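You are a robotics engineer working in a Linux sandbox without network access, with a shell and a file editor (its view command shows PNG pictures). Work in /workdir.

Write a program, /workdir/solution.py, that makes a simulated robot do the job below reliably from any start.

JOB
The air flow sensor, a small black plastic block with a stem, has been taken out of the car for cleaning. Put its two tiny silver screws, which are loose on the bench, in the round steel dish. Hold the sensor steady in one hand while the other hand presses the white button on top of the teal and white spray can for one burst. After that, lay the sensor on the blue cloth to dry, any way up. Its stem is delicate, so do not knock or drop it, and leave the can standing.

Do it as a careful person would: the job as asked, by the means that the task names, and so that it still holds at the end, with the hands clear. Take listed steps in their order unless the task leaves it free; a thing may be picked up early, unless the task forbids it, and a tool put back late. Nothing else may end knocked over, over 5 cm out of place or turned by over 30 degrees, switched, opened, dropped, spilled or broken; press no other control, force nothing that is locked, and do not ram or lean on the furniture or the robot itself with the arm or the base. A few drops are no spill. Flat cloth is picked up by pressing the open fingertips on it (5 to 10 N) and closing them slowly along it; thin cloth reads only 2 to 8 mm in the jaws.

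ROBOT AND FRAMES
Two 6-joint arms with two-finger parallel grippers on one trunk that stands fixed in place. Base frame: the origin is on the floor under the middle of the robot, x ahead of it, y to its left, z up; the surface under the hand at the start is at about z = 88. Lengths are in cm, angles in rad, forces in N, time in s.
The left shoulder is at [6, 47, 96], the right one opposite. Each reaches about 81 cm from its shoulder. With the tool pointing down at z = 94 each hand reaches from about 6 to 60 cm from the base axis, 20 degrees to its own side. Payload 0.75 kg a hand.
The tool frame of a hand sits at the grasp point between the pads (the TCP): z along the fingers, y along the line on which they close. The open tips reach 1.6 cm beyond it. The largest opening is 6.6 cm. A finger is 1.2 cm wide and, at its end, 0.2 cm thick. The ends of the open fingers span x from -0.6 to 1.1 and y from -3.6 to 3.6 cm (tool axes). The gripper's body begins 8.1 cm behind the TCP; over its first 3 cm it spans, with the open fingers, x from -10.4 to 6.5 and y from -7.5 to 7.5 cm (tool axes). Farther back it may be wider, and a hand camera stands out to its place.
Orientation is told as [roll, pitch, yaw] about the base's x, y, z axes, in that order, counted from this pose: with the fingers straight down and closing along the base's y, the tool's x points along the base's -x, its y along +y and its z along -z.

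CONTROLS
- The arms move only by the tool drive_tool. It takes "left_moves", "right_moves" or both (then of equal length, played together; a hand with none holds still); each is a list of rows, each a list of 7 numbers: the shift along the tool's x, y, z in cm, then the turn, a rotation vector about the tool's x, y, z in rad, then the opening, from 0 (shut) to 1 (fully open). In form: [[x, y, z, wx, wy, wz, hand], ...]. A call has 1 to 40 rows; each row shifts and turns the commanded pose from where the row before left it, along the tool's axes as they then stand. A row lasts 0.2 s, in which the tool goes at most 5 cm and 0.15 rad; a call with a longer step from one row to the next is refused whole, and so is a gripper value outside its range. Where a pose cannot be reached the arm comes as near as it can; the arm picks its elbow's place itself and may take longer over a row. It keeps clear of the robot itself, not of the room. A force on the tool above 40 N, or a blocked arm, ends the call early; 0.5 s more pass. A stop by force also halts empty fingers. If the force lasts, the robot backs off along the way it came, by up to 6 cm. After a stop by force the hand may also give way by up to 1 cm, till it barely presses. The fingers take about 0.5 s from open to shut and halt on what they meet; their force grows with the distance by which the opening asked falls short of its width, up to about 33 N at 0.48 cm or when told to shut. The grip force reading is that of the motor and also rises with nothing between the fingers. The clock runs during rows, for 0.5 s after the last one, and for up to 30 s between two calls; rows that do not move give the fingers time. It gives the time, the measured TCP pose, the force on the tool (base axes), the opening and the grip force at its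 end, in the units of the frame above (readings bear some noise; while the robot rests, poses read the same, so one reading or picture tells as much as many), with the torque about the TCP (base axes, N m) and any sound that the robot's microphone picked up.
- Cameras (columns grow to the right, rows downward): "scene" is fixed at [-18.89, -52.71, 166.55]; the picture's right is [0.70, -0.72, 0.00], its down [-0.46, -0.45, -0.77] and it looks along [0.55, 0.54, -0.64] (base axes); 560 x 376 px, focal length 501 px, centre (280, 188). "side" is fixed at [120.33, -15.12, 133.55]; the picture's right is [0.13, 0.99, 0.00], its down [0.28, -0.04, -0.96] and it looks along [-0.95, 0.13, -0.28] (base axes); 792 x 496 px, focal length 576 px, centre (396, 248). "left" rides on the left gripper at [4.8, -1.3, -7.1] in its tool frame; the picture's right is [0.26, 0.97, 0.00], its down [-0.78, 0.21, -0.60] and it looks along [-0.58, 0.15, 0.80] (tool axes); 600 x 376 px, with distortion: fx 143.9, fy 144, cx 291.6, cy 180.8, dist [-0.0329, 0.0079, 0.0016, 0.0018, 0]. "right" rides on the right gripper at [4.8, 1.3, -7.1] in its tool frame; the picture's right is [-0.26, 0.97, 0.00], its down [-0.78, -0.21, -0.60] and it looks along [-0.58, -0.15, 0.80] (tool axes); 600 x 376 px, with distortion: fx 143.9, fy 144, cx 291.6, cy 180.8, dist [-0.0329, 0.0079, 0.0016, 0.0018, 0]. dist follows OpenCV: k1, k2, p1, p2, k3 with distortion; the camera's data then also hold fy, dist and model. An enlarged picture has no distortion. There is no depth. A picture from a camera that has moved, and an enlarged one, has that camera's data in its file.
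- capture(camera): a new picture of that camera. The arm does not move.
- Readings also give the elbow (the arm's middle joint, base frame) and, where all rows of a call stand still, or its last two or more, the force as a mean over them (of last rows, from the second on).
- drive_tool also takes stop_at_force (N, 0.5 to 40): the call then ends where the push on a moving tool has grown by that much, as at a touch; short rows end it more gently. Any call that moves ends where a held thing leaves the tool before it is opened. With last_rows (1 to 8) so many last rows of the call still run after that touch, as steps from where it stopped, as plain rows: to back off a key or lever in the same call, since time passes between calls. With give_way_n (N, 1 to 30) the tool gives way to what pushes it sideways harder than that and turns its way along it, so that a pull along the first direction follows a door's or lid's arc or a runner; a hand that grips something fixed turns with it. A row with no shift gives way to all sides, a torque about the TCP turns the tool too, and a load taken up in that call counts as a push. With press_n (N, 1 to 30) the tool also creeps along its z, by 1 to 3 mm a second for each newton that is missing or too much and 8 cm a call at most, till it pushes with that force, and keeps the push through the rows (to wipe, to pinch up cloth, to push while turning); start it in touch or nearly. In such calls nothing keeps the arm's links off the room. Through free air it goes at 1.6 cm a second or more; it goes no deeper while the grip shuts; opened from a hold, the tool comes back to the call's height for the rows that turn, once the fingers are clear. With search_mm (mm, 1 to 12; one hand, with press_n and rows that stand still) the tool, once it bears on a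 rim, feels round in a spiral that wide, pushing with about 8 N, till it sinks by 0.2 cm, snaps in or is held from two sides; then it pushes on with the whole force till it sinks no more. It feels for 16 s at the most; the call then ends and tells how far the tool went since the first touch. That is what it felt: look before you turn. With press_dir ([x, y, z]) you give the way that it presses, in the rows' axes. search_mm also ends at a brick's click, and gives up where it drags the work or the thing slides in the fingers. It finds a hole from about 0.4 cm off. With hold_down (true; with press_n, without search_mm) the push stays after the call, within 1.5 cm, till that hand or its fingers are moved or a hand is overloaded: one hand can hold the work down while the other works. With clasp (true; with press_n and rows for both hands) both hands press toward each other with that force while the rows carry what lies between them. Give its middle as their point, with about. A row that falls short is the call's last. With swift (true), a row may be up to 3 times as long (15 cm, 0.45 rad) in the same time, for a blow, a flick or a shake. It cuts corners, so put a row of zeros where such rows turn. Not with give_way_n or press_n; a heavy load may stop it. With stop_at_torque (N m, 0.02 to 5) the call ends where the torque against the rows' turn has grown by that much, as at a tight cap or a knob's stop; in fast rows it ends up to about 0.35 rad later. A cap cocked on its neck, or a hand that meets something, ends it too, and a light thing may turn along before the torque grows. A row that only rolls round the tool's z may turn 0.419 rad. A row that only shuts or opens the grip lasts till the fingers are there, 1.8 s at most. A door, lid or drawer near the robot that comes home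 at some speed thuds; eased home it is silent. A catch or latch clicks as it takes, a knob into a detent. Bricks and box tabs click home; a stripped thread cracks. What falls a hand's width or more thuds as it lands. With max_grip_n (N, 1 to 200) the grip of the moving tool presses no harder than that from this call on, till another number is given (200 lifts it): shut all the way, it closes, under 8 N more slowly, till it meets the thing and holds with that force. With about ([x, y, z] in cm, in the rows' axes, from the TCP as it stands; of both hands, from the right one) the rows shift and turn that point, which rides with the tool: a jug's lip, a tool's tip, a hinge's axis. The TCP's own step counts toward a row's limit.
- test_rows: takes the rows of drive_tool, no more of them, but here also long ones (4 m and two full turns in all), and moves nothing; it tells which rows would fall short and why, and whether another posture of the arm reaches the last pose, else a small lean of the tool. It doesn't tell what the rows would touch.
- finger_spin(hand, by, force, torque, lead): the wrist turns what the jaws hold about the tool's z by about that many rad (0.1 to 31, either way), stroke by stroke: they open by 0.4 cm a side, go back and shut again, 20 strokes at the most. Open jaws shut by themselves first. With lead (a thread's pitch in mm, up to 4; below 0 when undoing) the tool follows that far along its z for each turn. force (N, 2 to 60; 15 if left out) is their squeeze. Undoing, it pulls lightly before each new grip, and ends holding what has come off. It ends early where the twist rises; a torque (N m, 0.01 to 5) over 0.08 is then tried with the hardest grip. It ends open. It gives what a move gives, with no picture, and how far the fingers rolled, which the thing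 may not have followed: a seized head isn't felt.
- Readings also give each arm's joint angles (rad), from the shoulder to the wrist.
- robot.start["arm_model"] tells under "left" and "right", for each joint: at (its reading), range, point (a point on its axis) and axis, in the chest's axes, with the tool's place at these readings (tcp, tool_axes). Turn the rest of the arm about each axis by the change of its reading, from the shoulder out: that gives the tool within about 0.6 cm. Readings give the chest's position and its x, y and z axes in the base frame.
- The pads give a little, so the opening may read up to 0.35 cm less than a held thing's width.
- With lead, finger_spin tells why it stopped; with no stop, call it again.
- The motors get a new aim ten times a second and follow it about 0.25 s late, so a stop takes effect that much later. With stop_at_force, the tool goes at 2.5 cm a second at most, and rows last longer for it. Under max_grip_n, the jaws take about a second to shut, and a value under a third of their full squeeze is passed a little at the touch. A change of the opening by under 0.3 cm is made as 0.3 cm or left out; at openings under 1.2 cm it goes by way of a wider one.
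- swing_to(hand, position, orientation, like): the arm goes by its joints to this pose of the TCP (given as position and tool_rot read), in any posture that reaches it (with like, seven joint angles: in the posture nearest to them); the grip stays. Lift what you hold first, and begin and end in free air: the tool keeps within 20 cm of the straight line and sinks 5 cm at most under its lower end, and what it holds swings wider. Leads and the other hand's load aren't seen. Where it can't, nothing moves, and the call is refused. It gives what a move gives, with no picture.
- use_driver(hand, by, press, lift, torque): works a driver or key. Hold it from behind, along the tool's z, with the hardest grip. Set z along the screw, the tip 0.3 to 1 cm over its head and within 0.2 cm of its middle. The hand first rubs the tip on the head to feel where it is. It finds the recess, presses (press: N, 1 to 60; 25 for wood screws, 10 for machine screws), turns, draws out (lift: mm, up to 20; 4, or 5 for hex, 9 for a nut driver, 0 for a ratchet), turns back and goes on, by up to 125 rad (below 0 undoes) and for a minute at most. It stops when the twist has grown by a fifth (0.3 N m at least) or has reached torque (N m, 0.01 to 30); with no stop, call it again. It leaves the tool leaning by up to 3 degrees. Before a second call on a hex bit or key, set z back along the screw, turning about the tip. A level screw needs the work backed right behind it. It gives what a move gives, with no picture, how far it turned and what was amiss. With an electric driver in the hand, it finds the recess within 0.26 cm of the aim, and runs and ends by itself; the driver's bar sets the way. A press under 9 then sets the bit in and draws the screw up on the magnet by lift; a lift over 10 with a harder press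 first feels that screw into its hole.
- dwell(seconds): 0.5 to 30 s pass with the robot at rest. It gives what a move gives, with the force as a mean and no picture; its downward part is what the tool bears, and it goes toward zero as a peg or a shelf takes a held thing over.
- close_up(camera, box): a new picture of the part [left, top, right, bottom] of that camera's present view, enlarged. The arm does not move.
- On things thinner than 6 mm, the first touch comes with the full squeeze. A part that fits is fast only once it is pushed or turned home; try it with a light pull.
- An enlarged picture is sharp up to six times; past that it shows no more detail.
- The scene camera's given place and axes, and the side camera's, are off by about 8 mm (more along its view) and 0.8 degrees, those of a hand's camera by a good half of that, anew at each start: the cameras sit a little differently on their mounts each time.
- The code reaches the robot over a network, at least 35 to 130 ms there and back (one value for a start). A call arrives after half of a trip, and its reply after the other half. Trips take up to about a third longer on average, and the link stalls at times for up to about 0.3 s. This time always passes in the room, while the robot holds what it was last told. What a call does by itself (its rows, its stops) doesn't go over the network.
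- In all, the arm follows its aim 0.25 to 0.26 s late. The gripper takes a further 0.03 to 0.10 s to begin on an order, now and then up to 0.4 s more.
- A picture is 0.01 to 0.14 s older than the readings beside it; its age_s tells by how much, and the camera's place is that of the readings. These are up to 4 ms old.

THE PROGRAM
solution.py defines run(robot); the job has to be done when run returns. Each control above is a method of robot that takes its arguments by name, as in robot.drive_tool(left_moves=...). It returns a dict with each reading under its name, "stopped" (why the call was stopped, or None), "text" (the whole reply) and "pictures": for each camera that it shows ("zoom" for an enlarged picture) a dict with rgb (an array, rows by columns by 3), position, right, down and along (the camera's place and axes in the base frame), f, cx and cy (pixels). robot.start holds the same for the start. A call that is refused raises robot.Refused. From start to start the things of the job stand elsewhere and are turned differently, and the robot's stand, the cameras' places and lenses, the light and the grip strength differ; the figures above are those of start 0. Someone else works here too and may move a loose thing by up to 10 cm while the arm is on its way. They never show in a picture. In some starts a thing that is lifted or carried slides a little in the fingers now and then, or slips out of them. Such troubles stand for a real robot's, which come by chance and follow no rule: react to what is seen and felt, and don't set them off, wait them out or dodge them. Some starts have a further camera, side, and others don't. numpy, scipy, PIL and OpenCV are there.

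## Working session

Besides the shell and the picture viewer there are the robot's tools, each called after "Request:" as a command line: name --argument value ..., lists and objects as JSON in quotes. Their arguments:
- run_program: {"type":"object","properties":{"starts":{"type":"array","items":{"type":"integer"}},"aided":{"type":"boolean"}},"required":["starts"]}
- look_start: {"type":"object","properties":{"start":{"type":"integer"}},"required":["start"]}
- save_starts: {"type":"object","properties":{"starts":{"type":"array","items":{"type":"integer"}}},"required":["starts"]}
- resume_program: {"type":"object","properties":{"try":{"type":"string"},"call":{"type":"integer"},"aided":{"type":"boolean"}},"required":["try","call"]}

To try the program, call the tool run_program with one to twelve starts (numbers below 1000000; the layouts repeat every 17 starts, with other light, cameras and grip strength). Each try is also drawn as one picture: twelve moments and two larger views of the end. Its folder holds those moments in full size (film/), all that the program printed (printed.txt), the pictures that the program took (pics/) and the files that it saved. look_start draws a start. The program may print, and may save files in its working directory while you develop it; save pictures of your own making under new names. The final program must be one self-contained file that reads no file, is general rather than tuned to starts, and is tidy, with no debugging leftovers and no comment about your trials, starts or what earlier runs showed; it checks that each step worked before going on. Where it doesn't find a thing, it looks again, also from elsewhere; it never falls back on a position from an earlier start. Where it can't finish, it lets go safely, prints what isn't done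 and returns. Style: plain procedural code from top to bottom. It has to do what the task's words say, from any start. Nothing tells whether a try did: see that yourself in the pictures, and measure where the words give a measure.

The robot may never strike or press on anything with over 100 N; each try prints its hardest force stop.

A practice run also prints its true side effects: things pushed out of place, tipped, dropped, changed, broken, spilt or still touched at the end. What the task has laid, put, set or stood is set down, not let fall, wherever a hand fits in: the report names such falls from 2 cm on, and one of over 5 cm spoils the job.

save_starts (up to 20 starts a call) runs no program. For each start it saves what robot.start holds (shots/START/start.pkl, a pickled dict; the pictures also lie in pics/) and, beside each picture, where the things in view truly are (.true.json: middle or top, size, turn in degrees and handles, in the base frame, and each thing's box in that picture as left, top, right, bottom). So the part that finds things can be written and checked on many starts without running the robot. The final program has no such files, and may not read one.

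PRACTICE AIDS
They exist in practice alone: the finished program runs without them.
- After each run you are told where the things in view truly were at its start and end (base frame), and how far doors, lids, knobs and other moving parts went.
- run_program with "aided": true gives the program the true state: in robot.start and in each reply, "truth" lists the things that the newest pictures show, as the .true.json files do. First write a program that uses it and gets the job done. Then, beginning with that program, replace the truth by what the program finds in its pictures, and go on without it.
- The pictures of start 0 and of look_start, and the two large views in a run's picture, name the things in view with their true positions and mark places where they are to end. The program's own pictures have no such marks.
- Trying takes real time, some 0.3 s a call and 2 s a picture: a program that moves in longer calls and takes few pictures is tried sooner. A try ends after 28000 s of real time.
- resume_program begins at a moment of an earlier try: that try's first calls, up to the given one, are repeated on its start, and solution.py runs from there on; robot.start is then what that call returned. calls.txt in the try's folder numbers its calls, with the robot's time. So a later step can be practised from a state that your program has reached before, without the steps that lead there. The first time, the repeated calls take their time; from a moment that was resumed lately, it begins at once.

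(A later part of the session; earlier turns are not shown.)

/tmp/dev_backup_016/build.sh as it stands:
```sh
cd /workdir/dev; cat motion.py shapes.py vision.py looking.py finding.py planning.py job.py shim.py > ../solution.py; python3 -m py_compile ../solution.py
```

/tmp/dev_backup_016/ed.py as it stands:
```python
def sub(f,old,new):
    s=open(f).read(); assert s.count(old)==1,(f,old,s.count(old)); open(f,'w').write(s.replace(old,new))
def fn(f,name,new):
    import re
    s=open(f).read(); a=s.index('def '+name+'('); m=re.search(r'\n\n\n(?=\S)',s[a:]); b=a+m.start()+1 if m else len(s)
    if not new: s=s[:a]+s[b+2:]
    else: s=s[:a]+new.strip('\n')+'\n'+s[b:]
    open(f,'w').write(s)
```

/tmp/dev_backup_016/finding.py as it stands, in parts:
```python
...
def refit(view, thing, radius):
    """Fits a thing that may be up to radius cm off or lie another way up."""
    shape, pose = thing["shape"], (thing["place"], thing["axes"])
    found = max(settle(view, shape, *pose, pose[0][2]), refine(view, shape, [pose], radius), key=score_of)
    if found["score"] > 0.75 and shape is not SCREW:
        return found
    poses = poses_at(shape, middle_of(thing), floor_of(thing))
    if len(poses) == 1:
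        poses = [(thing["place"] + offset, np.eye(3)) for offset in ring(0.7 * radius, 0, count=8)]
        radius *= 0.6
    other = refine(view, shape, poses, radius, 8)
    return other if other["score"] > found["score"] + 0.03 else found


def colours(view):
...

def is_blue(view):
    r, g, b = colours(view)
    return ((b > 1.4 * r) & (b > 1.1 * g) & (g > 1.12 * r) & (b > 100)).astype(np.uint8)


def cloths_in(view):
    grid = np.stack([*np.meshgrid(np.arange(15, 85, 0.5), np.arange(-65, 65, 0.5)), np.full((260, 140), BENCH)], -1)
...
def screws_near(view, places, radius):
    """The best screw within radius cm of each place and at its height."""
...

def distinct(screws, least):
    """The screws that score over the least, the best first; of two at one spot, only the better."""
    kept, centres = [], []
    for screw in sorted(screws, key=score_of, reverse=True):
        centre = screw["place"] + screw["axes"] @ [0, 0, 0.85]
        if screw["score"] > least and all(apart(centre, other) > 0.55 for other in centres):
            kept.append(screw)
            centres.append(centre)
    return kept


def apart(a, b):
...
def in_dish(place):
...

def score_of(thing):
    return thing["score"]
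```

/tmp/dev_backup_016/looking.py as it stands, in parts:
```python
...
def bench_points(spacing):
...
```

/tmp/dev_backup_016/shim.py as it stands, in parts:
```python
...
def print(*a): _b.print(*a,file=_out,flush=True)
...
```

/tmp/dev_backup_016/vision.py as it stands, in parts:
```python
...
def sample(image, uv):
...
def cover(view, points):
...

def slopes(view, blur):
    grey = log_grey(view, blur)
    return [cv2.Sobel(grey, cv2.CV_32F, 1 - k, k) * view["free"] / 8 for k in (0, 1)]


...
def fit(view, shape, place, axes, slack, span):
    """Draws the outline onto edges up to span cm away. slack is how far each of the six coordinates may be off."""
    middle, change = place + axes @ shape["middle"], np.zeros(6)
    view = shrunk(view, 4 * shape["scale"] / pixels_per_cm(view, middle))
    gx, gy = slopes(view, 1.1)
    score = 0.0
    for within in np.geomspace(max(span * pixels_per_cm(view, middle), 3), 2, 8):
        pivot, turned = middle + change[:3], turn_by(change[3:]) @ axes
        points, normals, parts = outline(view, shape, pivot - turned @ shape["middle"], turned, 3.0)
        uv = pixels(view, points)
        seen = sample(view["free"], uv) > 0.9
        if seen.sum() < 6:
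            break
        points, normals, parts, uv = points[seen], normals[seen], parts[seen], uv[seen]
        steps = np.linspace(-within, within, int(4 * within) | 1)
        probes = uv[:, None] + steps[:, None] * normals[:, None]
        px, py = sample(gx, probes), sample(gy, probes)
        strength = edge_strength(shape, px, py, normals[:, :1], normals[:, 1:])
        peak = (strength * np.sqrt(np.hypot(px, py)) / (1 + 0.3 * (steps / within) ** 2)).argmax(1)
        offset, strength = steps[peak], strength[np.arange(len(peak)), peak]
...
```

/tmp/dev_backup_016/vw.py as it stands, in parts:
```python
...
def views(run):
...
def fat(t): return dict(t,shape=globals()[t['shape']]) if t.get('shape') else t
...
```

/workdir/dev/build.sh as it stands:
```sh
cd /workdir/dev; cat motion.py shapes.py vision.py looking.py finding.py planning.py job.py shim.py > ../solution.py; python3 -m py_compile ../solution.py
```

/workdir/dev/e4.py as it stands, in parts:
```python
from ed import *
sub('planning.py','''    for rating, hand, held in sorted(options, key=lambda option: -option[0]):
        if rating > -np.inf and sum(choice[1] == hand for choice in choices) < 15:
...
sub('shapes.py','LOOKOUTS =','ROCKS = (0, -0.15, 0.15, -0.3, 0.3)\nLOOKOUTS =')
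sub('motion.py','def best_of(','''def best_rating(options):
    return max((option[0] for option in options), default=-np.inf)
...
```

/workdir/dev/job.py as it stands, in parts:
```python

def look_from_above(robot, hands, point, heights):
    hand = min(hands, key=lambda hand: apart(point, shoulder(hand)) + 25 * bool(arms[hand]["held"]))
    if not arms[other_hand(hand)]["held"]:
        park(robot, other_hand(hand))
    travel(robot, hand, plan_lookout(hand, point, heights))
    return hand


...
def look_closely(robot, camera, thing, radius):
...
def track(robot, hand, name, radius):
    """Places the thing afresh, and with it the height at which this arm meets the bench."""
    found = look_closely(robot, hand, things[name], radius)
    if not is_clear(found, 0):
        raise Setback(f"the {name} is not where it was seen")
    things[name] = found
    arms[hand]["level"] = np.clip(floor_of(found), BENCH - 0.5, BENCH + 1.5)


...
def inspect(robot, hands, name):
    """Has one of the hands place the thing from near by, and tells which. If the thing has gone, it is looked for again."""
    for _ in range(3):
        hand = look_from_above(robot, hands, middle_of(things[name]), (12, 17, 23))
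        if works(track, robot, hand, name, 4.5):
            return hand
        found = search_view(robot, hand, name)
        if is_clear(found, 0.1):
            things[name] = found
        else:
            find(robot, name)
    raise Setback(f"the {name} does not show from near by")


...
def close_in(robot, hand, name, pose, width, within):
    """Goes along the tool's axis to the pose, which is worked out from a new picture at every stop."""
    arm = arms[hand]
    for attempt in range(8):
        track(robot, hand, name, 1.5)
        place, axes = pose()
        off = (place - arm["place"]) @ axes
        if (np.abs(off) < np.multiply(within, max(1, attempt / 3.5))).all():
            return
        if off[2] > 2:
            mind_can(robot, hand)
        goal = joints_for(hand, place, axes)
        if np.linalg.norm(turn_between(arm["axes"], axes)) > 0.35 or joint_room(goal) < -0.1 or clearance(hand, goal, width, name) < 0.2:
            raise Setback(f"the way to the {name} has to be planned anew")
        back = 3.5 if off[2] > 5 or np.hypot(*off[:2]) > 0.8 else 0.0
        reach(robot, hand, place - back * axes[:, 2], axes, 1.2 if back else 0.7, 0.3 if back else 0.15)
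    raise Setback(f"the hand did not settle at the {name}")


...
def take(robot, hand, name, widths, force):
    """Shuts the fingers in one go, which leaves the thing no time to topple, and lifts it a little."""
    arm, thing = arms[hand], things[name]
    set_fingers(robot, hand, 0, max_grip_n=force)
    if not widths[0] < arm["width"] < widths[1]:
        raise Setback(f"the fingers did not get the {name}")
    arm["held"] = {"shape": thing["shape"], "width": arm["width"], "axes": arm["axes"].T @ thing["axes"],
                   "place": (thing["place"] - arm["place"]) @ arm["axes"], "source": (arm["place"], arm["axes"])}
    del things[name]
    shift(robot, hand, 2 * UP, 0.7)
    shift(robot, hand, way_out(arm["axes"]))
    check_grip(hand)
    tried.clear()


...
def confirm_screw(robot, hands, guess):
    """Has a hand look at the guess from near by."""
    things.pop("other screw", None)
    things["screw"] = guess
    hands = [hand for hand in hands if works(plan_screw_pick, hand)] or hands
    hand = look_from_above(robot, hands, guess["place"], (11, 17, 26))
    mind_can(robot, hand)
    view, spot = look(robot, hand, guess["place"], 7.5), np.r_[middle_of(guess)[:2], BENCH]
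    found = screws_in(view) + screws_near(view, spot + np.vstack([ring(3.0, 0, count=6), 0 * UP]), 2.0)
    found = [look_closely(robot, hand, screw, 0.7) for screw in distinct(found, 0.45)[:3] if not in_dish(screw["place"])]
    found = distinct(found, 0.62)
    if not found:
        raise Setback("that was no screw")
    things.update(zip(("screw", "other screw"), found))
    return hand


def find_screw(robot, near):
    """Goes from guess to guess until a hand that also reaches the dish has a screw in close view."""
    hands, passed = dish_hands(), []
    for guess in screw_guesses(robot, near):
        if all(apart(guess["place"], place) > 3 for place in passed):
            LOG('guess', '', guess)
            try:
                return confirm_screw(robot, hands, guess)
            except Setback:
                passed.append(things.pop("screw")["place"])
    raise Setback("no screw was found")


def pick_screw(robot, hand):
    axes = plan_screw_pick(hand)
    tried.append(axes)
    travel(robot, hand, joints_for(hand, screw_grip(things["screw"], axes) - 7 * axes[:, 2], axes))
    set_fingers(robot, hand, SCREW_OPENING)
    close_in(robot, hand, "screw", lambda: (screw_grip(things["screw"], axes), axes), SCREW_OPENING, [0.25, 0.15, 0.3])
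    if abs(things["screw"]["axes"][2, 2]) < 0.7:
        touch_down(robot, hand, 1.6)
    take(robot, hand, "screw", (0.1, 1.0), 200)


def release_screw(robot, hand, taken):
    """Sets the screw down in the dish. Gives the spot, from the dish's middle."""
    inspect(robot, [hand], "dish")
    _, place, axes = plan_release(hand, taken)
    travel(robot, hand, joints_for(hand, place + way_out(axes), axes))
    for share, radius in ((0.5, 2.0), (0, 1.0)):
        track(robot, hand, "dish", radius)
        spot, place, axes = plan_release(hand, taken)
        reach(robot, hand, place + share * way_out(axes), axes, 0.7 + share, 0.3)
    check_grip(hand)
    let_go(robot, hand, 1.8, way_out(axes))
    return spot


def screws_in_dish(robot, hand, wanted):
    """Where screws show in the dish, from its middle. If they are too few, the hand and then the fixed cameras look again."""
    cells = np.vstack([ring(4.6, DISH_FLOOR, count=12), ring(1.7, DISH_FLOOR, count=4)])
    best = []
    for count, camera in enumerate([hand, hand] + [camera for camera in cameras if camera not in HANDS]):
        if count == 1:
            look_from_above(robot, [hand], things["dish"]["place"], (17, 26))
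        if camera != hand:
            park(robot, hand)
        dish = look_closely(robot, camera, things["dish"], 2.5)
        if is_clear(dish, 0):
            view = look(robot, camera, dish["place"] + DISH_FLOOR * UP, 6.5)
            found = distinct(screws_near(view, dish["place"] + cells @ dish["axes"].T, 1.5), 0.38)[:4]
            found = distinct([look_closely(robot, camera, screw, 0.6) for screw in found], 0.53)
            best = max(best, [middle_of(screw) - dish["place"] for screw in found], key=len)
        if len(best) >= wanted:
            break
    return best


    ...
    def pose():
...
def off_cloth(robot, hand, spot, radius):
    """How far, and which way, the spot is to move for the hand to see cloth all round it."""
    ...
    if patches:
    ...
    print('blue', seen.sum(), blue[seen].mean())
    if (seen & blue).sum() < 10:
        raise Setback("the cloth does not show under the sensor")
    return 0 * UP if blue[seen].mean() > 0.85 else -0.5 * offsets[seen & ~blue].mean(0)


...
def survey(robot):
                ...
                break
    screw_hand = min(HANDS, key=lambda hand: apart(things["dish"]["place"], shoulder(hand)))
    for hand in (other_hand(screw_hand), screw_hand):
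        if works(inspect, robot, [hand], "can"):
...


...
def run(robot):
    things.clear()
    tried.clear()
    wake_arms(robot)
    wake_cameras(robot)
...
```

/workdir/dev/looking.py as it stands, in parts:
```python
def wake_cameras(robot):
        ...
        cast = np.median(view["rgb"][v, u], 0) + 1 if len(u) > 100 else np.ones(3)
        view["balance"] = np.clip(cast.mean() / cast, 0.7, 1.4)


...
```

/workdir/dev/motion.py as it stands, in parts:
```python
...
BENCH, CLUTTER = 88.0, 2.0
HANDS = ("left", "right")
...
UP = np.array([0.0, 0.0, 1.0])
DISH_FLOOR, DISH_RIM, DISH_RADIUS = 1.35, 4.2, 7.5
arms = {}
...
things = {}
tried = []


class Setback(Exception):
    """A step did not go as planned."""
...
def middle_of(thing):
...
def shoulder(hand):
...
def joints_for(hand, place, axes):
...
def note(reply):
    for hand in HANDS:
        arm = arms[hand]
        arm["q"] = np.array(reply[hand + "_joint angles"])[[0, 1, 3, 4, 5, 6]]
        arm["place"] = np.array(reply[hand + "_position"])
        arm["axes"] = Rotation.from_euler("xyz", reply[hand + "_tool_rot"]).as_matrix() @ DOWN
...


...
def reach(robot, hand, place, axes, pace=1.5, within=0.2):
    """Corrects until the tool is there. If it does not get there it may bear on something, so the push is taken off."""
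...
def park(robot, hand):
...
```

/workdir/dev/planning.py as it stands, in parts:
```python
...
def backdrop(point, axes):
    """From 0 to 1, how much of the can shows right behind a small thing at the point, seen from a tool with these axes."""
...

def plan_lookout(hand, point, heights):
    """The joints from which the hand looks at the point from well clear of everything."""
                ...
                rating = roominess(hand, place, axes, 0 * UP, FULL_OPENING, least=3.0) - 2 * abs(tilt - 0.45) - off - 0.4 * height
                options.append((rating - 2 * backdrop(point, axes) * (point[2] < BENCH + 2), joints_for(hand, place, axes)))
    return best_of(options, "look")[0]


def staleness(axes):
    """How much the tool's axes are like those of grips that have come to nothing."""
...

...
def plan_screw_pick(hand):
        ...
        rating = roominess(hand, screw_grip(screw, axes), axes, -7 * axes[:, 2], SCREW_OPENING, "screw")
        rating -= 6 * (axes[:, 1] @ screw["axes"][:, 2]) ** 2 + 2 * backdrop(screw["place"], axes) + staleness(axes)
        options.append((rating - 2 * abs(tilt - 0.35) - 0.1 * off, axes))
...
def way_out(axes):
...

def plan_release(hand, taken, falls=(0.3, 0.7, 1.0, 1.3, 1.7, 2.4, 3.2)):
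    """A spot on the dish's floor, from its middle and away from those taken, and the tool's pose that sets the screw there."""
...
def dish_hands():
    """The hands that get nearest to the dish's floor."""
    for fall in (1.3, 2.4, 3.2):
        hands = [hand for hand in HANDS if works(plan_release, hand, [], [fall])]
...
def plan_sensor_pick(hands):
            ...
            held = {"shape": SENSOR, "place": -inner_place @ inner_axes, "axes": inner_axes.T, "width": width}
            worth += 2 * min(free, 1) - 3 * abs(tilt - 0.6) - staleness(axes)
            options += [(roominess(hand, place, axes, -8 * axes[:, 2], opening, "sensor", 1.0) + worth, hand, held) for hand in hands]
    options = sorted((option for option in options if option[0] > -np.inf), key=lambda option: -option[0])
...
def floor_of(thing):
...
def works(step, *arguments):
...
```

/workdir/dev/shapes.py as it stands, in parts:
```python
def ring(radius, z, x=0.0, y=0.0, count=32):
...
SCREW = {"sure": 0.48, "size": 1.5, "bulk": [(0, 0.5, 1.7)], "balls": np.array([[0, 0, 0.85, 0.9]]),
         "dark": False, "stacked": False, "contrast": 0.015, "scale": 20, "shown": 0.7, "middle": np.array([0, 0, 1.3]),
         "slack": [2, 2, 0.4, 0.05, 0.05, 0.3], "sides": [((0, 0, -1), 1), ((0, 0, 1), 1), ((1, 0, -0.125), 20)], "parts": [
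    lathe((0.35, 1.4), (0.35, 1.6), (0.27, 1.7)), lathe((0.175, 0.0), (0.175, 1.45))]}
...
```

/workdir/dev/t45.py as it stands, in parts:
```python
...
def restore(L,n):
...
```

```bash
cd /workdir/dev; python3 - <<'E'
from ed import *
# 1 glare
sub('vision.py','''    gx, gy = slopes(view, 1.1)
    score = 0.0
''','''    gx, gy = slopes(view, 1.1)
    telling = view["free"] if shape["dark"] else view["free"] & ~cv2.erode(glare(view), np.ones((7, 7)))
    score = 0.0
''')
sub('vision.py','seen = sample(view["free"], uv) > 0.9\n        if seen.sum() < 6','seen = sample(telling, uv) > 0.9\n        if seen.sum() < 6')
sub('vision.py','def slopes(view, blur):','''def glare(view):
    return (view["rgb"].min(2) > 247).astype(np.uint8)


def slopes(view, blur):''')
sub('looking.py','view["balance"] = np.clip(cast.mean() / cast, 0.7, 1.4)','view["balance"] = np.minimum(cast.max() / cast, 1.6)')
fn('finding.py','is_blue','''
def is_blue(view):
    r, g, b = colours(view)
    washed_out = (b > 248) & (g > 1.04 * r) & (b > 1.08 * r)
    return ((b > 1.4 * r) & (b > 1.1 * g) & (g > 1.12 * r) & (b > 100) | washed_out).astype(np.uint8)
''')
sub('job.py','''    if (seen & blue).sum() < 10:
        raise Setback("the cloth does not show under the sensor")
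''','''    if not blue.any() and sample(glare(view), around[seen]).sum() > 25:
        return 0 * UP
    if (seen & blue).sum() < 10:
        raise Setback("the cloth does not show under the sensor")
''')
# stale views
sub('motion.py','tried = []\n','failed_grips = []\nfailed_views = []\n')
fn('planning.py','staleness','')
sub('planning.py','def plan_lookout(','''def staleness(axes, earlier):
    """How much the tool's axes are like earlier ones that came to nothing."""
    return sum(8 * np.exp(-np.sum((axes - other) ** 2) / 0.1) for other in earlier)


def plan_lookout(''')
sub('planning.py','''                options.append((rating - 2 * backdrop(point, axes) * (point[2] < BENCH + 2), joints_for(hand, place, axes)))''',
'''                rating -= 2 * backdrop(point, axes) * (point[2] < BENCH + 2) + staleness(axes, failed_views)
                options.append((rating, joints_for(hand, place, axes)))''')
sub('planning.py','2 * backdrop(screw["place"], axes) + staleness(axes)','3 * backdrop(screw["place"], axes) + staleness(axes, failed_grips)')
sub('planning.py','- staleness(axes)\n','- staleness(axes, failed_grips)\n')
s=open('job.py').read().replace('tried.append','failed_grips.append').replace('    things.clear()\n    tried.clear()\n','    for memory in (things, failed_grips, failed_views):\n        memory.clear()\n').replace('tried.clear','failed_grips.clear'); open('job.py','w').write(s)
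sub('job.py','''        if works(track, robot, hand, name, 4.5):
            return hand
''','''        if works(track, robot, hand, name, 4.5):
            failed_views.clear()
            return hand
        failed_views.append(arms[hand]["axes"])
''')
# 2 dish
sub('job.py','''    for share, radius in ((0.5, 2.0), (0, 1.0)):
        track(robot, hand, "dish", radius)
        spot, place, axes = plan_release(hand, taken)
        reach(robot, hand, place + share * way_out(axes), axes, 0.7 + share, 0.3)
''','''    track(robot, hand, "dish", 3.0)
    spot, place, axes = plan_release(hand, taken)
    for share in (0.5, 0):
        reach(robot, hand, place + share * way_out(axes), axes, 0.7 + share, 0.3)
''')
# 3 parking
sub('job.py','''    for hand in HANDS:
        if not arms[hand]["held"]:
            park(robot, hand)
    points = bench_points(4)''','''    park_free_hands(robot)
    points = bench_points(4)''')
sub('job.py','def look_from_above(','''def park_free_hands(robot):
    for hand in HANDS:
        if not arms[hand]["held"]:
            park(robot, hand)


def look_from_above(''')
sub('job.py','''    hands, passed = dish_hands(), []
''','''    park_free_hands(robot)
    hands, passed = dish_hands(), []
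''')
sub('job.py','''    screw_hand = min(HANDS, key=lambda hand: apart(things["dish"]["place"], shoulder(hand)))
''','''    screw_hand = min(HANDS, key=lambda hand: apart(things["dish"]["place"], shoulder(hand)))
''')
sub('planning.py','falls=(0.3, 0.7, 1.0, 1.3, 1.7, 2.4, 3.2)','falls=(0.3, 0.7, 1.0, 1.3, 1.7, 2.4, 3.0, 3.6)')
sub('planning.py','for fall in (1.3, 2.4, 3.2):','for fall in (1.3, 2.4, 3.6):')
# 4 two screws close together; print on the can
sub('job.py','''            found = distinct(screws_near(view, dish["place"] + cells @ dish["axes"].T, 1.5), 0.38)[:4]
''','''            found = distinct(screws_near(view, dish["place"] + cells @ dish["axes"].T, 1.5), 0.38)[:4]
            if found:
                found.append(screw_beside(view, found[0]))
''')
sub('finding.py','def distinct(','''def screw_beside(view, screw):
    """The best screw next to the one given, which would otherwise outscore it."""
    view = {**view, "free": view["free"].copy()}
    cover(view, np.vstack(SCREW["parts"]) @ screw["axes"].T + screw["place"])
    return screws_near(view, [np.r_[middle_of(screw)[:2], floor_of(screw)]], 2.8)[0]


def distinct(''')
sub('finding.py','def score_of(','''def behind_can(view, place):
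    sight = np.linspace(view["place"], place, 80) - things["can"]["place"]
    return ((np.hypot(*sight[:, :2].T) < 3.0) & (sight[:, 2] < 16)).any()


def score_of(''')
sub('job.py','''    found = [look_closely(robot, hand, screw, 0.7) for screw in distinct(found, 0.45)[:3] if not in_dish(screw["place"])]
    found = distinct(found, 0.62)
''','''    found = [screw for screw in distinct(found, 0.45) if not in_dish(screw["place"]) and not behind_can(view, screw["place"])]
    found = distinct([look_closely(robot, hand, screw, 0.7) for screw in found[:3]], 0.62)
''')
# 5
sub('job.py','track(robot, hand, name, 1.5)\n        place, axes = pose()','track(robot, hand, name, 1.5 if attempt else 3.2)\n        place, axes = pose()')
sub('finding.py','''    return other if other["score"] > found["score"] + 0.03 else found''','''    return other if other["score"] > found["score"] + (0.12 if thing.get("confirmed") else 0.03) else found''')
sub('job.py','''    things[name] = found
    arms[hand]["level"]''','''    things[name] = {**found, "confirmed": name == "screw"}
    arms[hand]["level"]''')
sub('job.py','''    things.update(zip(("screw", "other screw"), found))
''','''    things.update(zip(("screw", "other screw"), found))
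    things["screw"]["confirmed"] = True
''')
E
grep -n "BENCH" ../runs/019_start39/dbg.txt | head -1; head -20 ../runs/019_start39/dbg.txt | cut -c1-140; cat t17.py
```

```text
mount left 0.76 [-0.78 -0.14  0.8 ]
mount right 0.82 [ 0.2  -0.67  0.04]
[4] fit scene CAN 0.77 at [ 43.22 -17.85  88.51] up [0.02 0.01 1.  ] err [1.22 0.15]
[4] found can scene CAN 0.77 at [ 43.22 -17.85  88.51] up [0.02 0.01 1.  ] err [1.22 0.15]
[6] fit scene DISH 0.68 at [63.45  0.07 88.12] up [0.01 0.   1.  ] err [2.15 0.67]
[7] fit scene DISH 0.68 at [63.47  0.07 88.11] up [0.01 0.   1.  ] err [2.17 0.67]
[8] fit scene DISH 0.67 at [63.47  0.07 88.11] up [0.01 0.   1.  ] err [2.17 0.67]
[10] fit side DISH 0.76 at [60.75 -1.23 88.03] up [0. 0. 1.] err [-0.55 -0.63]
[11] fit side DISH 0.76 at [60.75 -1.24 88.02] up [0. 0. 1.] err [-0.55 -0.64]
[12] fit side DISH 0.30 at [ 19.04 -51.9   87.94] up [0.   0.04 1.  ] err [-42.26 -51.3 ]
[12] found dish side DISH 0.76 at [60.75 -1.23 88.03] up [0. 0. 1.] err [-0.55 -0.63]
[13] found cloth scene  0.70 at [ 60.4  -23.59  88.  ] up  err [ 2.4  -2.59]
[15] fit scene SENSOR 0.73 at [ 44.83 -35.27  88.03] up [-0.02 -0.02  1.  ] err [ 1.23 -0.11]
[16] fit scene SENSOR 0.26 at [68.89 -9.19 88.78] up [0.84 0.52 0.17] err [24.64 23.28]
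[17] fit scene SENSOR 0.31 at [69.6  26.22 88.89] up [0.84 0.52 0.16] err [25.86 64.48]
[17] found sensor scene SENSOR 0.73 at [ 44.83 -35.27  88.03] up [-0.02 -0.02  1.  ] err [ 1.23 -0.11]
[19] fit left CAN 0.78 at [ 42.88 -19.17  88.75] up [0.05 0.01 1.  ] err [ 0.88 -1.17]
[22] fit right CAN 0.71 at [ 40.78 -17.98  87.66] up [-0.05  0.03  1.  ] err [-1.22  0.02]
[24] fit right DISH 0.75 at [61.14 -1.45 87.27] up [-0.05  0.03  1.  ] err [-0.16 -0.85]
Setback: the dish is out of reach.
for f in 'motion shapes vision looking finding planning dv'.split(): exec(open(f+'.py').read())
from common import load
def setup(i):
    s,T=load(i)
    class R: start=s
    wake_arms(R); things.clear(); g=lambda n:[t for t in T if t['name']==n]
    B=lambda t:np.r_[t['centre'][:2],BENCH]
    things['can']=dict(shape=CAN,place=B(g('sensor cleaner can')[0]),axes=np.eye(3))
    things['dish']=dict(shape=DISH,place=B(g('steel parts dish')[0]),axes=np.eye(3))
    things['cloth']=dict(place=B(g('shop cloth')[0]))
    t=g('air flow sensor')[0]; things['sensor']=dict(shape=SENSOR,place=B(t),axes=turn_z(np.radians(t['yaw'])))
    return [B(t) for t in g('cross-head screw')]+{4:[np.array([25.1,-1.3,88])],16:[np.array([22.6,-4,88])]}.get(i,[])
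def desc(h,p,a,w,t=None):
    q=joints_for(h,p,a); return f"{h[0]} tilt {np.degrees(np.arccos(-a[2,2])):.0f} gap {clearance(h,q,w,t):.1f} el {q[2]:.2f} wr {q[4]:.2f}"
if __name__=='__main__':
  for i in range(int(sys.argv[1]),17,2):
    S=setup(i); o=[f'== {i}']; t0=time.time()
    hands=dish_hands()
    for k in range(2):
        things['screw']=dict(shape=SCREW,place=S[k],axes=np.eye(3)); things['screw2']=dict(shape=SCREW,place=S[1-k],axes=np.eye(3))
        try:
            h=hands[0]; a=plan_screw_pick(h); o.append(f"screw {desc(h,screw_grip(things['screw'],a),a,3,'screw')} bd {backdrop(S[k],a):.1f}")
        except Setback as e: o.append(f' !! {e}')
    del things['screw'],things['screw2']
    h=hands[0]; of,p,a=plan_release(h,[]); of2,p2,a2=plan_release(h,[of]); o.append(f"rel {len(hands)} {apart(of,of2):.1f} z {p[2]:.1f} {p2[2]:.1f}")
    try:
        t1=time.time(); h,held=plan_sensor_pick(HANDS); t1=time.time()-t1; s=things['sensor']; a=s['axes']@held['axes'].T; p=s['place']-a@held['place']; o.append(f"\n   sensor {held['width']} {desc(h,p,a,6.6,'sensor')} ({t1:.1f}s)")
        del things['sensor']; arms[h]['held']=held
        sp,p,a=plan_lay(h,things['cloth']['place']); o.append(f"lay {desc(h,p,a,5,'sensor')} off {apart(sp,things['cloth']['place']):.1f} down {(a@held['axes'])[2]*-1}")
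        oh=other_hand(h); a=plan_press(oh); o.append('press '+desc(oh,button_pose(a),a,0,'can')); arms[oh]['q']=joints_for(oh,button_pose(a),a)
        p,a=plan_presenting(h,np.array([-1,0,0.])); o.append('present '+desc(h,p,a,4))
    except Setback as e: o.append(f' !! {e}')
    print(' | '.join(o),round(time.time()-t0,1))
```

```bash
cd /workdir/dev; python3 - <<'E'
from ed import *
sub('finding.py','(0.12 if thing.get("confirmed") else 0.03)','(0.1 if shape is SCREW else 0.03)')
sub('job.py','''things[name] = {**found, "confirmed": name == "screw"}''','things[name] = found')
sub('job.py','''    things["screw"]["confirmed"] = True
''','')
E
cat > t50.py <<'E'
exec(open('/workdir/dev/vw.py').read().split("if __name__")[0])
exec(open('/workdir/dev/t45.py').read().split("if __name__")[0])
L,V=views('019_start36')
for n,what,cam,t in L['fits']:
    if what=='fit' and t.get('shape')=='CAN' and cam=='left' and n<160:
        restore(L,n); f=refit(V[n],fat(t),2.0); print(n,round(t['score'],2),round(f['score'],2),f['place']-t['place'])
L,V=views('019_start35')
cells = np.vstack([ring(4.6, DISH_FLOOR, count=12), ring(1.7, DISH_FLOOR, count=4)])
for e in L['log']:
    if e['n'] in V and e['stack'][-3:]==['screws_in_dish','look','enlarge']:
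        n=e['n']; restore(L,n); dish=fat([t for m,w,c,t in L['fits'] if m==n-1][0]); view=V[n]
        found = distinct(screws_near(view, dish["place"] + cells @ dish["axes"].T, 1.5), 0.38)[:4]
        b=screw_beside(view,found[0]) if found else None
        print(n,view['cam'],[(round(s['score'],2),middle_of(s)[:2]) for s in found],b and (round(b['score'],2),middle_of(b)[:2]))
E
python3 t50.py; (python3 t17.py 0 > o0.txt &  python3 t17.py 1 > o1.txt; wait); grep -h "^==" o0.txt o1.txt | cut -c1-170; grep -h '!!' o0.txt o1.txt
```

```text
== 0 | screw l tilt 20 gap 4.5 el 1.30 wr 0.94 bd 0.0 | screw l tilt 20 gap 4.5 el 1.36 wr 0.90 bd 0.0 | rel 1 4.0 z 91.3 91.3 | 
== 2 | screw l tilt 37 gap 3.7 el 1.62 wr 0.43 bd 0.0 | screw l tilt 20 gap 7.2 el 1.66 wr 0.78 bd 0.0 | rel 1 2.7 z 91.3 91.3 | 
== 4 | screw l tilt 20 gap 7.2 el 1.98 wr 0.67 bd 0.0 | screw l tilt 20 gap 6.3 el 1.57 wr 0.81 bd 0.0 | rel 1 2.7 z 91.3 91.3 | 
== 6 | screw l tilt 46 gap 2.5 el 1.33 wr 0.65 bd 0.0 | screw l tilt 20 gap 6.0 el 1.51 wr 0.83 bd 0.0 | rel 1 4.0 z 91.3 91.3 | 
== 8 | screw l tilt 37 gap 4.5 el 0.99 wr 0.70 bd 0.0 | screw l tilt 20 gap 7.2 el 1.85 wr 0.71 bd 0.0 | rel 1 2.7 z 91.3 91.3 | 
== 10 | screw l tilt 20 gap 7.2 el 2.32 wr 0.60 bd 0.0 | screw l tilt 20 gap 4.3 el 1.97 wr 0.76 bd 0.0 | rel 1 4.0 z 91.3 91.3 | 
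== 12 | screw l tilt 20 gap 4.2 el 2.10 wr 0.64 bd 0.0 | screw l tilt 20 gap 4.7 el 2.15 wr 0.63 bd 0.0 | rel 1 4.0 z 91.3 91.3 | 
== 14 | screw l tilt 46 gap 2.1 el 1.32 wr 0.88 bd 0.0 | screw l tilt 29 gap 4.4 el 1.04 wr 0.86 bd 0.0 | rel 1 2.7 z 91.3 91.3 | 
== 16 | screw l tilt 37 gap 3.5 el 1.64 wr 0.42 bd 0.0 | screw l tilt 20 gap 6.7 el 1.48 wr 0.84 bd 0.0 | rel 1 4.0 z 91.3 91.3 | 
== 1 | screw l tilt 20 gap 7.2 el 2.11 wr 0.64 bd 0.0 | screw l tilt 20 gap 5.1 el 1.55 wr 0.82 bd 0.0 | rel 1 4.0 z 91.3 91.3 | 
== 3 | screw l tilt 46 gap 1.1 el 0.98 wr 1.19 bd 1.0 | screw l tilt 20 gap 7.2 el 1.87 wr 0.70 bd 0.0 | rel 1 4.0 z 91.3 91.3 | 
== 5 | screw l tilt 20 gap 7.2 el 1.33 wr 0.91 bd 0.0 | screw l tilt 46 gap 1.6 el 1.00 wr 0.76 bd 0.3 | rel 1 1.4 z 91.9 91.9 | 
== 7 | screw l tilt 37 gap 3.5 el 1.49 wr 0.69 bd 0.0 | screw l tilt 20 gap 4.2 el 1.56 wr 0.82 bd 0.0 | rel 1 4.0 z 91.3 91.3 | 
== 9 | screw l tilt 20 gap 6.7 el 1.40 wr 0.88 bd 0.0 | screw l tilt 37 gap 3.4 el 1.25 wr 0.64 bd 0.0 | rel 1 4.0 z 91.3 91.3 | 
== 11 | screw l tilt 20 gap 1.8 el 1.00 wr 1.07 bd 0.0 | screw l tilt 29 gap 1.6 el 1.04 wr 0.89 bd 0.0 | rel 1 2.7 z 91.3 91.3 | 
== 13 | screw l tilt 20 gap 3.7 el 1.13 wr 1.22 bd 0.0 | screw l tilt 20 gap 3.7 el 1.16 wr 1.21 bd 0.0 | rel 1 2.7 z 91.3 91.3 | 
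== 15 | screw l tilt 20 gap 4.8 el 1.93 wr 0.68 bd 0.0 | screw l tilt 20 gap 3.9 el 1.39 wr 0.88 bd 0.0 | rel 1 4.0 z 91.3 91.3 | Traceback (most recent call last):
  File "/workdir/dev/t50.py", line 2, in <module>
    exec(open('/workdir/dev/t45.py').read().split("if __name__")[0])
    ~~~~^^^^^^^^^^^^^^^^^^^^^^^^^^^^^^^^^^^^^^^^^^^^^^^^^^^^^^^^^^^^
  File "<string>", line 1
    exec(open('/workdir/dev/vw.py').read().split("
                                                 ^
SyntaxError: unterminated string literal (detected at line 1)
```

```bash
cd /workdir/dev; cat > st.py <<'E'
exec(open('/workdir/dev/vw.py').read().split("if __name__")[0])
def restore(L,n):
    e=[e for e in L['log'] if e['n']==n][0]
    for h in HANDS:
        arms[h].update(e['arms'][h])
        if arms[h]['held']: arms[h]['held']=fat(arms[h]['held'])
    things.clear(); things.update({k:fat(t) for k,t in e['things'].items()})
E
sed -i '1,2d' t50.py; sed -i '1i exec(open("/workdir/dev/st.py").read())' t50.py; python3 t50.py
```

```text
16 0.45 0.56 [ 0.   -0.02  0.34]
18 0.44 0.58 [ 0.   -0.02  0.11]
23 0.46 0.56 [ 0.03 -0.02  0.12]
25 0.46 0.67 [ 0.01 -0.03  0.09]
30 0.44 0.55 [ 0.02 -0.02  0.11]
32 0.51 0.7 [ 0.01 -0.02  0.09]
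137 0.43 0.55 [-0.02  0.02  0.17]
139 0.36 0.51 [ 0.19 -0.31  0.28]
144 0.37 0.53 [-0.02  0.02  0.18]
146 0.36 0.55 [ 0.03 -0.04  0.11]
151 0.43 0.55 [ 0.02 -0.03  0.11]
153 0.38 0.57 [ 0.02 -0.02  0.05]
159 0.47 0.56 [ 0.01 -0.    0.1 ]
61 left [(np.float64(0.8), array([52.95, 11.53]))] (np.float64(0.27), array([52.39, 12.18]))
115 left [(np.float64(0.73), array([51.69, 10.78]))] (np.float64(0.74), array([53.16, 11.5 ]))
120 left [(np.float64(0.93), array([53.06, 11.62])), (np.float64(0.42), array([60.17, 15.25]))] (np.float64(0.82), array([51.61, 10.92]))
125 scene [(np.float64(0.91), array([51.4 , 10.27]))] (np.float64(0.9), array([52.75, 11.  ]))
128 side [(np.float64(0.67), array([50.98, 10.54])), (np.float64(0.39), array([55.29,  5.96]))] (np.float64(0.72), array([49.58,  9.73]))
```

```bash
cd /workdir/dev; sh build.sh; python3 -c "import ast;ast.parse(open('/workdir/solution.py').read())"
```

```text
(no output)
```

Request:
run_program --starts '[35,36,37,38,39,45]' --aided true

```text
start 35: the program ran to its end; ended at 375 s after 185 calls; force stops 0; side effects: none; picture: runs/020_start35/film.png
truly, at the start (base frame, cm): cross-head screw middle [23.5, 11.7, 88.9], turned -117.0 degrees; steel parts dish middle [51.8, 10.6, 90.1], turned -162.0 degrees; cross-head screw middle [33.0, 2.2, 88.9], turned -34.0 degrees; air flow sensor middle [29.4, -32.3, 91.0], turned -57.0 degrees; spray button middle [37.0, -13.0, 107.3], slid to -0.0 (shut 0.0, open 0.3); shop cloth middle [53.0, -16.0, 88.1], its own corners [[42.1, -7.2, 88.1], [44.3, -26.9, 88.1], [64.0, -24.9, 88.3], [61.9, -5.0, 88.1]], 100% lying open; cross-head screwdriver middle [45.9, -56.8, 89.3], turned -82.0 degrees; torch middle [53.7, -58.0, 90.2], turned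 -78.0 degrees; sensor cleaner can middle [37.0, -13.0, 97.1], turned -90.0 degrees
truly, at the end (base frame, cm): cross-head screw middle [56.4, 10.8, 89.7], turned -20.0 degrees; steel parts dish middle [51.8, 10.6, 90.1], turned -161.0 degrees; cross-head screw middle [53.1, 11.2, 89.7], turned 90.0 degrees; air flow sensor middle [53.7, -16.7, 89.5], turned 173.0 degrees; spray button middle [37.0, -13.0, 107.3], slid to -0.0 (shut 0.0, open 0.3); shop cloth middle [53.0, -16.0, 88.1], its own corners [[42.1, -7.1, 88.1], [44.3, -26.9, 88.1], [64.0, -24.8, 88.3], [61.9, -5.0, 88.1]], 100% lying open; cross-head screwdriver middle [45.9, -56.8, 89.3], turned -82.0 degrees; torch middle [53.7, -58.0, 90.2], turned -78.0 degrees; sensor cleaner can middle [37.0, -13.0, 97.1], turned -90.0 degrees
truly, parts that move: spray button slides from 0 (shut) to 3 (open) mm: -0 at the start, -0 to 1.9 on the way, -0 at the end; data key slides from 0 (shut) to 2 (open) mm: -0 at the start, -0 to -0 on the way, -0 at the end; read key slides from 0 (shut) to 2 (open) mm: -0 at the start, -0 to -0 on the way, -0 at the end; erase key slides from 0 (shut) to 2 (open) mm: -0 at the start, -0 to -0 on the way, -0 at the end

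start 36: the program ran to its end; ended at 332 s after 190 calls; force stops 0; side effects: none; picture: runs/020_start36/film.png
truly, at the start (base frame, cm): cross-head screw middle [32.5, -3.7, 88.9], turned 36.0 degrees; steel parts dish middle [64.6, 10.9, 90.1], turned -95.0 degrees; cross-head screw middle [38.4, 8.7, 88.9], turned -12.0 degrees; air flow sensor middle [51.9, -33.0, 91.0], turned 59.0 degrees; spray button middle [37.0, -13.0, 107.3], slid to -0.0 (shut 0.0, open 0.3); shop cloth middle [53.0, -16.0, 88.1], its own corners [[42.1, -7.2, 88.1], [44.3, -26.9, 88.1], [64.0, -24.9, 88.3], [61.9, -5.0, 88.1]], 100% lying open; sensor cleaner can middle [37.0, -13.0, 97.1], turned -90.0 degrees; data key middle [58.1, 30.0, 90.7], slid to -0.0 (shut 0.0, open 0.2); cross-head screwdriver middle [58.7, -56.8, 89.3], turned -82.0 degrees; read key middle [61.1, 31.7, 90.7], slid to -0.0 (shut 0.0, open 0.2); erase key middle [61.1, 28.3, 90.7], slid to -0.0 (shut 0.0, open 0.2); fault code reader middle [62.3, 30.0, 89.1], turned -90.0 degrees
truly, at the end (base frame, cm): cross-head screw middle [66.1, 11.6, 89.7], turned 49.0 degrees; steel parts dish middle [64.6, 10.9, 90.1], turned -95.0 degrees; cross-head screw middle [64.1, 10.3, 89.7], turned 55.0 degrees; air flow sensor middle [51.1, -16.8, 89.6], turned -161.0 degrees; spray button middle [37.0, -13.0, 107.3], slid to -0.0 (shut 0.0, open 0.3); shop cloth middle [53.0, -16.0, 88.1], its own corners [[42.1, -7.1, 88.1], [44.3, -26.9, 88.1], [64.0, -24.9, 88.3], [61.9, -5.0, 88.1]], 100% lying open; sensor cleaner can middle [37.0, -13.0, 97.1], turned -90.0 degrees; data key middle [58.1, 30.0, 90.7], slid to -0.0 (shut 0.0, open 0.2); cross-head screwdriver middle [58.7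, -56.8, 89.3], turned -82.0 degrees; read key middle [61.1, 31.7, 90.7], slid to -0.0 (shut 0.0, open 0.2); erase key middle [61.1, 28.3, 90.7], slid to -0.0 (shut 0.0, open 0.2)
truly, parts that move: spray button slides from 0 (shut) to 3 (open) mm: -0 at the start, -0 to -0 on the way, -0 at the end; data key slides from 0 (shut) to 2 (open) mm: -0 at the start, -0 to -0 on the way, -0 at the end; read key slides from 0 (shut) to 2 (open) mm: -0 at the start, -0 to -0 on the way, -0 at the end; erase key slides from 0 (shut) to 2 (open) mm: -0 at the start, -0 to -0 on the way, -0 at the end

start 37: the program ran to its end; ended at 392 s after 200 calls; force stops 0; side effects: none; picture: runs/020_start37/film.png
truly, at the start (base frame, cm): cross-head screw middle [31.4, -8.8, 88.9], turned 77.0 degrees; steel parts dish middle [53.1, 15.9, 90.1], turned 108.0 degrees; cross-head screw middle [30.7, 9.1, 88.9], turned -122.0 degrees; air flow sensor middle [38.1, -25.6, 91.0], turned -86.0 degrees; spray button middle [37.0, -8.0, 107.3], slid to -0.0 (shut 0.0, open 0.3); shop cloth middle [53.0, -11.0, 88.1], its own corners [[42.1, -2.2, 88.1], [44.3, -21.9, 88.1], [64.0, -19.9, 88.3], [61.9, 0.0, 88.1]], 100% lying open; cross-head screwdriver middle [44.8, -51.8, 89.3], turned -82.0 degrees; torch middle [52.6, -53.0, 90.2], turned -78.0 degrees; data key middle [58.1, 35.0, 90.7], slid to -0.0 (shut 0.0, open 0.2); read key middle [61.1, 36.7, 90.7], slid to -0.0 (shut 0.0, open 0.2); erase key middle [61.1, 33.3, 90.7], slid to -0.0 (shut 0.0, open 0.2); fault code reader middle [62.3, 35.0, 89.1], turned -90.0 degrees; sensor cleaner can middle [37.0, -8.0, 97.1], turned -90.0 degrees; pliers middle [64.4, -45.0, 88.8], turned 80.0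 degrees
truly, at the end (base frame, cm): cross-head screw middle [52.9, 16.6, 89.7], turned 55.0 degrees; steel parts dish middle [53.1, 15.9, 90.1], turned 108.0 degrees; cross-head screw middle [53.6, 14.5, 89.7], turned -125.0 degrees; air flow sensor middle [54.1, -8.8, 89.4], turned -25.0 degrees; spray button middle [37.0, -8.0, 107.3], slid to -0.0 (shut 0.0, open 0.3); shop cloth middle [53.6, -10.9, 88.1], its own corners [[43.0, -1.8, 88.1], [44.5, -21.6, 88.1], [64.3, -20.1, 88.3], [62.8, -0.2, 88.1]], 100% lying open; cross-head screwdriver middle [44.8, -51.8, 89.3], turned -82.0 degrees; torch middle [52.6, -53.0, 90.2], turned -78.0 degrees; data key middle [58.1, 35.0, 90.7], slid to -0.0 (shut 0.0, open 0.2); read key middle [61.1, 36.7, 90.7], slid to -0.0 (shut 0.0, open 0.2); erase key middle [61.1, 33.3, 90.7], slid to -0.0 (shut 0.0, open 0.2); fault code reader middle [62.3, 35.0, 89.1], turned -90.0 degrees; sensor cleaner can middle [37.0, -8.0, 97.1], turned -90.0 degrees; pliers middle [64.4, -45.0, 88.8], turned 80.0 degrees
truly, parts that move: spray button slides from 0 (shut) to 3 (open) mm: -0 at the start, -0 to 1.9 on the way, -0 at the end; data key slides from 0 (shut) to 2 (open) mm: -0 at the start, -0 to -0 on the way, -0 at the end; read key slides from 0 (shut) to 2 (open) mm: -0 at the start, -0 to -0 on the way, -0 at the end; erase key slides from 0 (shut) to 2 (open) mm: -0 at the start, -0 to -0 on the way, -0 at the end

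start 38: the program ran to its end; ended at 357 s after 198 calls; force stops 0; side effects: none; picture: runs/020_start38/film.png
truly, at the start (base frame, cm): steel parts dish middle [61.3, 8.8, 90.1], turned -174.0 degrees; cross-head screw middle [35.9, 16.5, 88.9], turned -22.0 degrees; air flow sensor middle [31.5, -27.5, 91.0], turned 21.0 degrees; spray button middle [37.0, -13.0, 107.3], slid to -0.0 (shut 0.0, open 0.3); shop cloth middle [53.0, -16.0, 88.1], its own corners [[42.1, -7.2, 88.1], [44.3, -26.9, 88.1], [64.0, -24.9, 88.3], [61.9, -5.0, 88.1]], 100% lying open; sensor cleaner can middle [37.0, -13.0, 97.1], turned -90.0 degrees; cross-head screwdriver middle [54.2, -59.8, 89.3], turned -82.0 degrees; data key middle [58.1, 30.0, 90.7], slid to -0.0 (shut 0.0, open 0.2); read key middle [61.1, 31.7, 90.7], slid to -0.0 (shut 0.0, open 0.2); erase key middle [61.1, 28.3, 90.7], slid to -0.0 (shut 0.0, open 0.2); torch middle [62.0, -61.0, 90.2], turned -78.0 degrees; fault code reader middle [62.3, 30.0, 89.1], turned -90.0 degrees
truly, at the end (base frame, cm): steel parts dish middle [61.3, 8.8, 90.1], turned -174.0 degrees; cross-head screw middle [65.1, 8.3, 89.7], turned -8.0 degrees; air flow sensor middle [52.3, -15.5, 91.1], turned 74.0 degrees; spray button middle [37.0, -13.0, 107.3], slid to -0.0 (shut 0.0, open 0.3); shop cloth middle [53.7, -14.9, 88.1], its own corners [[43.3, -5.5, 88.1], [44.4, -25.3, 88.1], [64.2, -24.3, 88.3], [63.0, -4.3, 88.1]], 100% lying open; sensor cleaner can middle [37.0, -13.0, 97.1], turned -90.0 degrees; cross-head screwdriver middle [54.2, -59.8, 89.3], turned -82.0 degrees; data key middle [58.1, 30.0, 90.7], slid to -0.0 (shut 0.0, open 0.2); read key middle [61.1, 31.7, 90.7], slid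 to -0.0 (shut 0.0, open 0.2); torch middle [62.0, -61.0, 90.2], turned -78.0 degrees; erase key middle [61.1, 28.3, 90.7], slid to -0.0 (shut 0.0, open 0.2)
truly, parts that move: spray button slides from 0 (shut) to 3 (open) mm: -0 at the start, -0 to 2.1 on the way, -0 at the end; data key slides from 0 (shut) to 2 (open) mm: -0 at the start, -0 to -0 on the way, -0 at the end; read key slides from 0 (shut) to 2 (open) mm: -0 at the start, -0 to -0 on the way, -0 at the end; erase key slides from 0 (shut) to 2 (open) mm: -0 at the start, -0 to -0 on the way, -0 at the end

start 39: the program ran to its end; ended at 352 s after 202 calls; force stops 0; side effects: none; picture: runs/020_start39/film.png
truly, at the start (base frame, cm): cross-head screw middle [31.1, -3.5, 88.9], turned -3.0 degrees; steel parts dish middle [61.3, -0.6, 90.1], turned 19.0 degrees; cross-head screw middle [39.9, -11.4, 88.9], turned 166.0 degrees; air flow sensor middle [43.3, -35.3, 91.0], turned 127.0 degrees; spray button middle [42.0, -18.0, 107.3], slid to -0.0 (shut 0.0, open 0.3); shop cloth middle [58.0, -21.0, 88.1], its own corners [[47.1, -12.2, 88.1], [49.3, -31.9, 88.1], [69.0, -29.9, 88.3], [66.9, -10.0, 88.1]], 100% lying open; sensor cleaner can middle [42.0, -18.0, 97.1], turned -90.0 degrees
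truly, at the end (base frame, cm): cross-head screw middle [61.1, 0.2, 89.7], turned 43.0 degrees; steel parts dish middle [61.3, -0.6, 90.1], turned 19.0 degrees; cross-head screw middle [60.2, -1.0, 89.7], turned -177.0 degrees; air flow sensor middle [60.8, -23.3, 89.6], turned 173.0 degrees; spray button middle [42.0, -18.0, 107.3], slid to -0.0 (shut 0.0, open 0.3); shop cloth middle [58.0, -21.0, 88.1], its own corners [[47.1, -12.1, 88.1], [49.2, -31.9, 88.1], [69.0, -29.8, 88.3], [66.9, -10.0, 88.1]], 100% lying open; sensor cleaner can middle [42.0, -18.0, 97.1], turned -90.0 degrees
truly, parts that move: spray button slides from 0 (shut) to 3 (open) mm: -0 at the start, -0 to -0 on the way, -0 at the end; erase key slides from 0 (shut) to 2 (open) mm: -0 at the start, -0 to -0 on the way, -0 at the end; data key slides from 0 (shut) to 2 (open) mm: -0 at the start, -0 to -0 on the way, -0 at the end; read key slides from 0 (shut) to 2 (open) mm: -0 at the start, -0 to -0 on the way, -0 at the end

start 45: the program ran to its end; ended at 319 s after 191 calls; force stops 0; side effects: none; picture: runs/020_start45/film.png
truly, at the start (base frame, cm): cross-head screw middle [41.3, -2.6, 88.9], turned 93.0 degrees; steel parts dish middle [62.9, 10.3, 90.1], turned 8.0 degrees; cross-head screw middle [43.3, -4.3, 88.9], turned 36.0 degrees; air flow sensor middle [58.6, -38.1, 91.0], turned 115.0 degrees; spray button middle [37.0, -18.0, 107.3], slid to -0.0 (shut 0.0, open 0.3); shop cloth middle [53.0, -21.0, 88.1], its own corners [[42.1, -12.2, 88.1], [44.3, -31.9, 88.1], [64.0, -29.9, 88.3], [61.9, -10.0, 88.1]], 100% lying open; sensor cleaner can middle [37.0, -18.0, 97.1], turned -90.0 degrees; cross-head screwdriver middle [57.6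, -61.8, 89.3], turned -82.0 degrees; data key middle [58.1, 25.0, 90.7], slid to -0.0 (shut 0.0, open 0.2); read key middle [61.1, 26.7, 90.7], slid to -0.0 (shut 0.0, open 0.2)
truly, at the end (base frame, cm): cross-head screw middle [64.6, 8.8, 89.7], turned 67.0 degrees; steel parts dish middle [62.9, 10.3, 90.1], turned 8.0 degrees; cross-head screw middle [63.5, 10.6, 89.7], turned 67.0 degrees; air flow sensor middle [51.6, -21.3, 89.4], turned 9.0 degrees; spray button middle [37.0, -18.0, 107.3], slid to -0.0 (shut 0.0, open 0.3); shop cloth middle [53.3, -20.8, 88.1], its own corners [[42.5, -11.8, 88.1], [44.5, -31.6, 88.1], [64.2, -29.7, 88.3], [62.2, -9.9, 88.1]], 100% lying open; sensor cleaner can middle [37.0, -18.0, 97.1], turned -90.0 degrees; cross-head screwdriver middle [57.6, -61.8, 89.3], turned -82.0 degrees; data key middle [58.1, 25.0, 90.7], slid to -0.0 (shut 0.0, open 0.2)
truly, parts that move: spray button slides from 0 (shut) to 3 (open) mm: -0 at the start, -0 to 2.5 on the way, -0 at the end; data key slides from 0 (shut) to 2 (open) mm: -0 at the start, -0 to -0 on the way, -0 at the end; read key slides from 0 (shut) to 2 (open) mm: -0 at the start, -0 to -0 on the way, -0 at the end; erase key slides from 0 (shut) to 2 (open) mm: -0 at the start, -0 to -0 on the way, -0 at the end
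```

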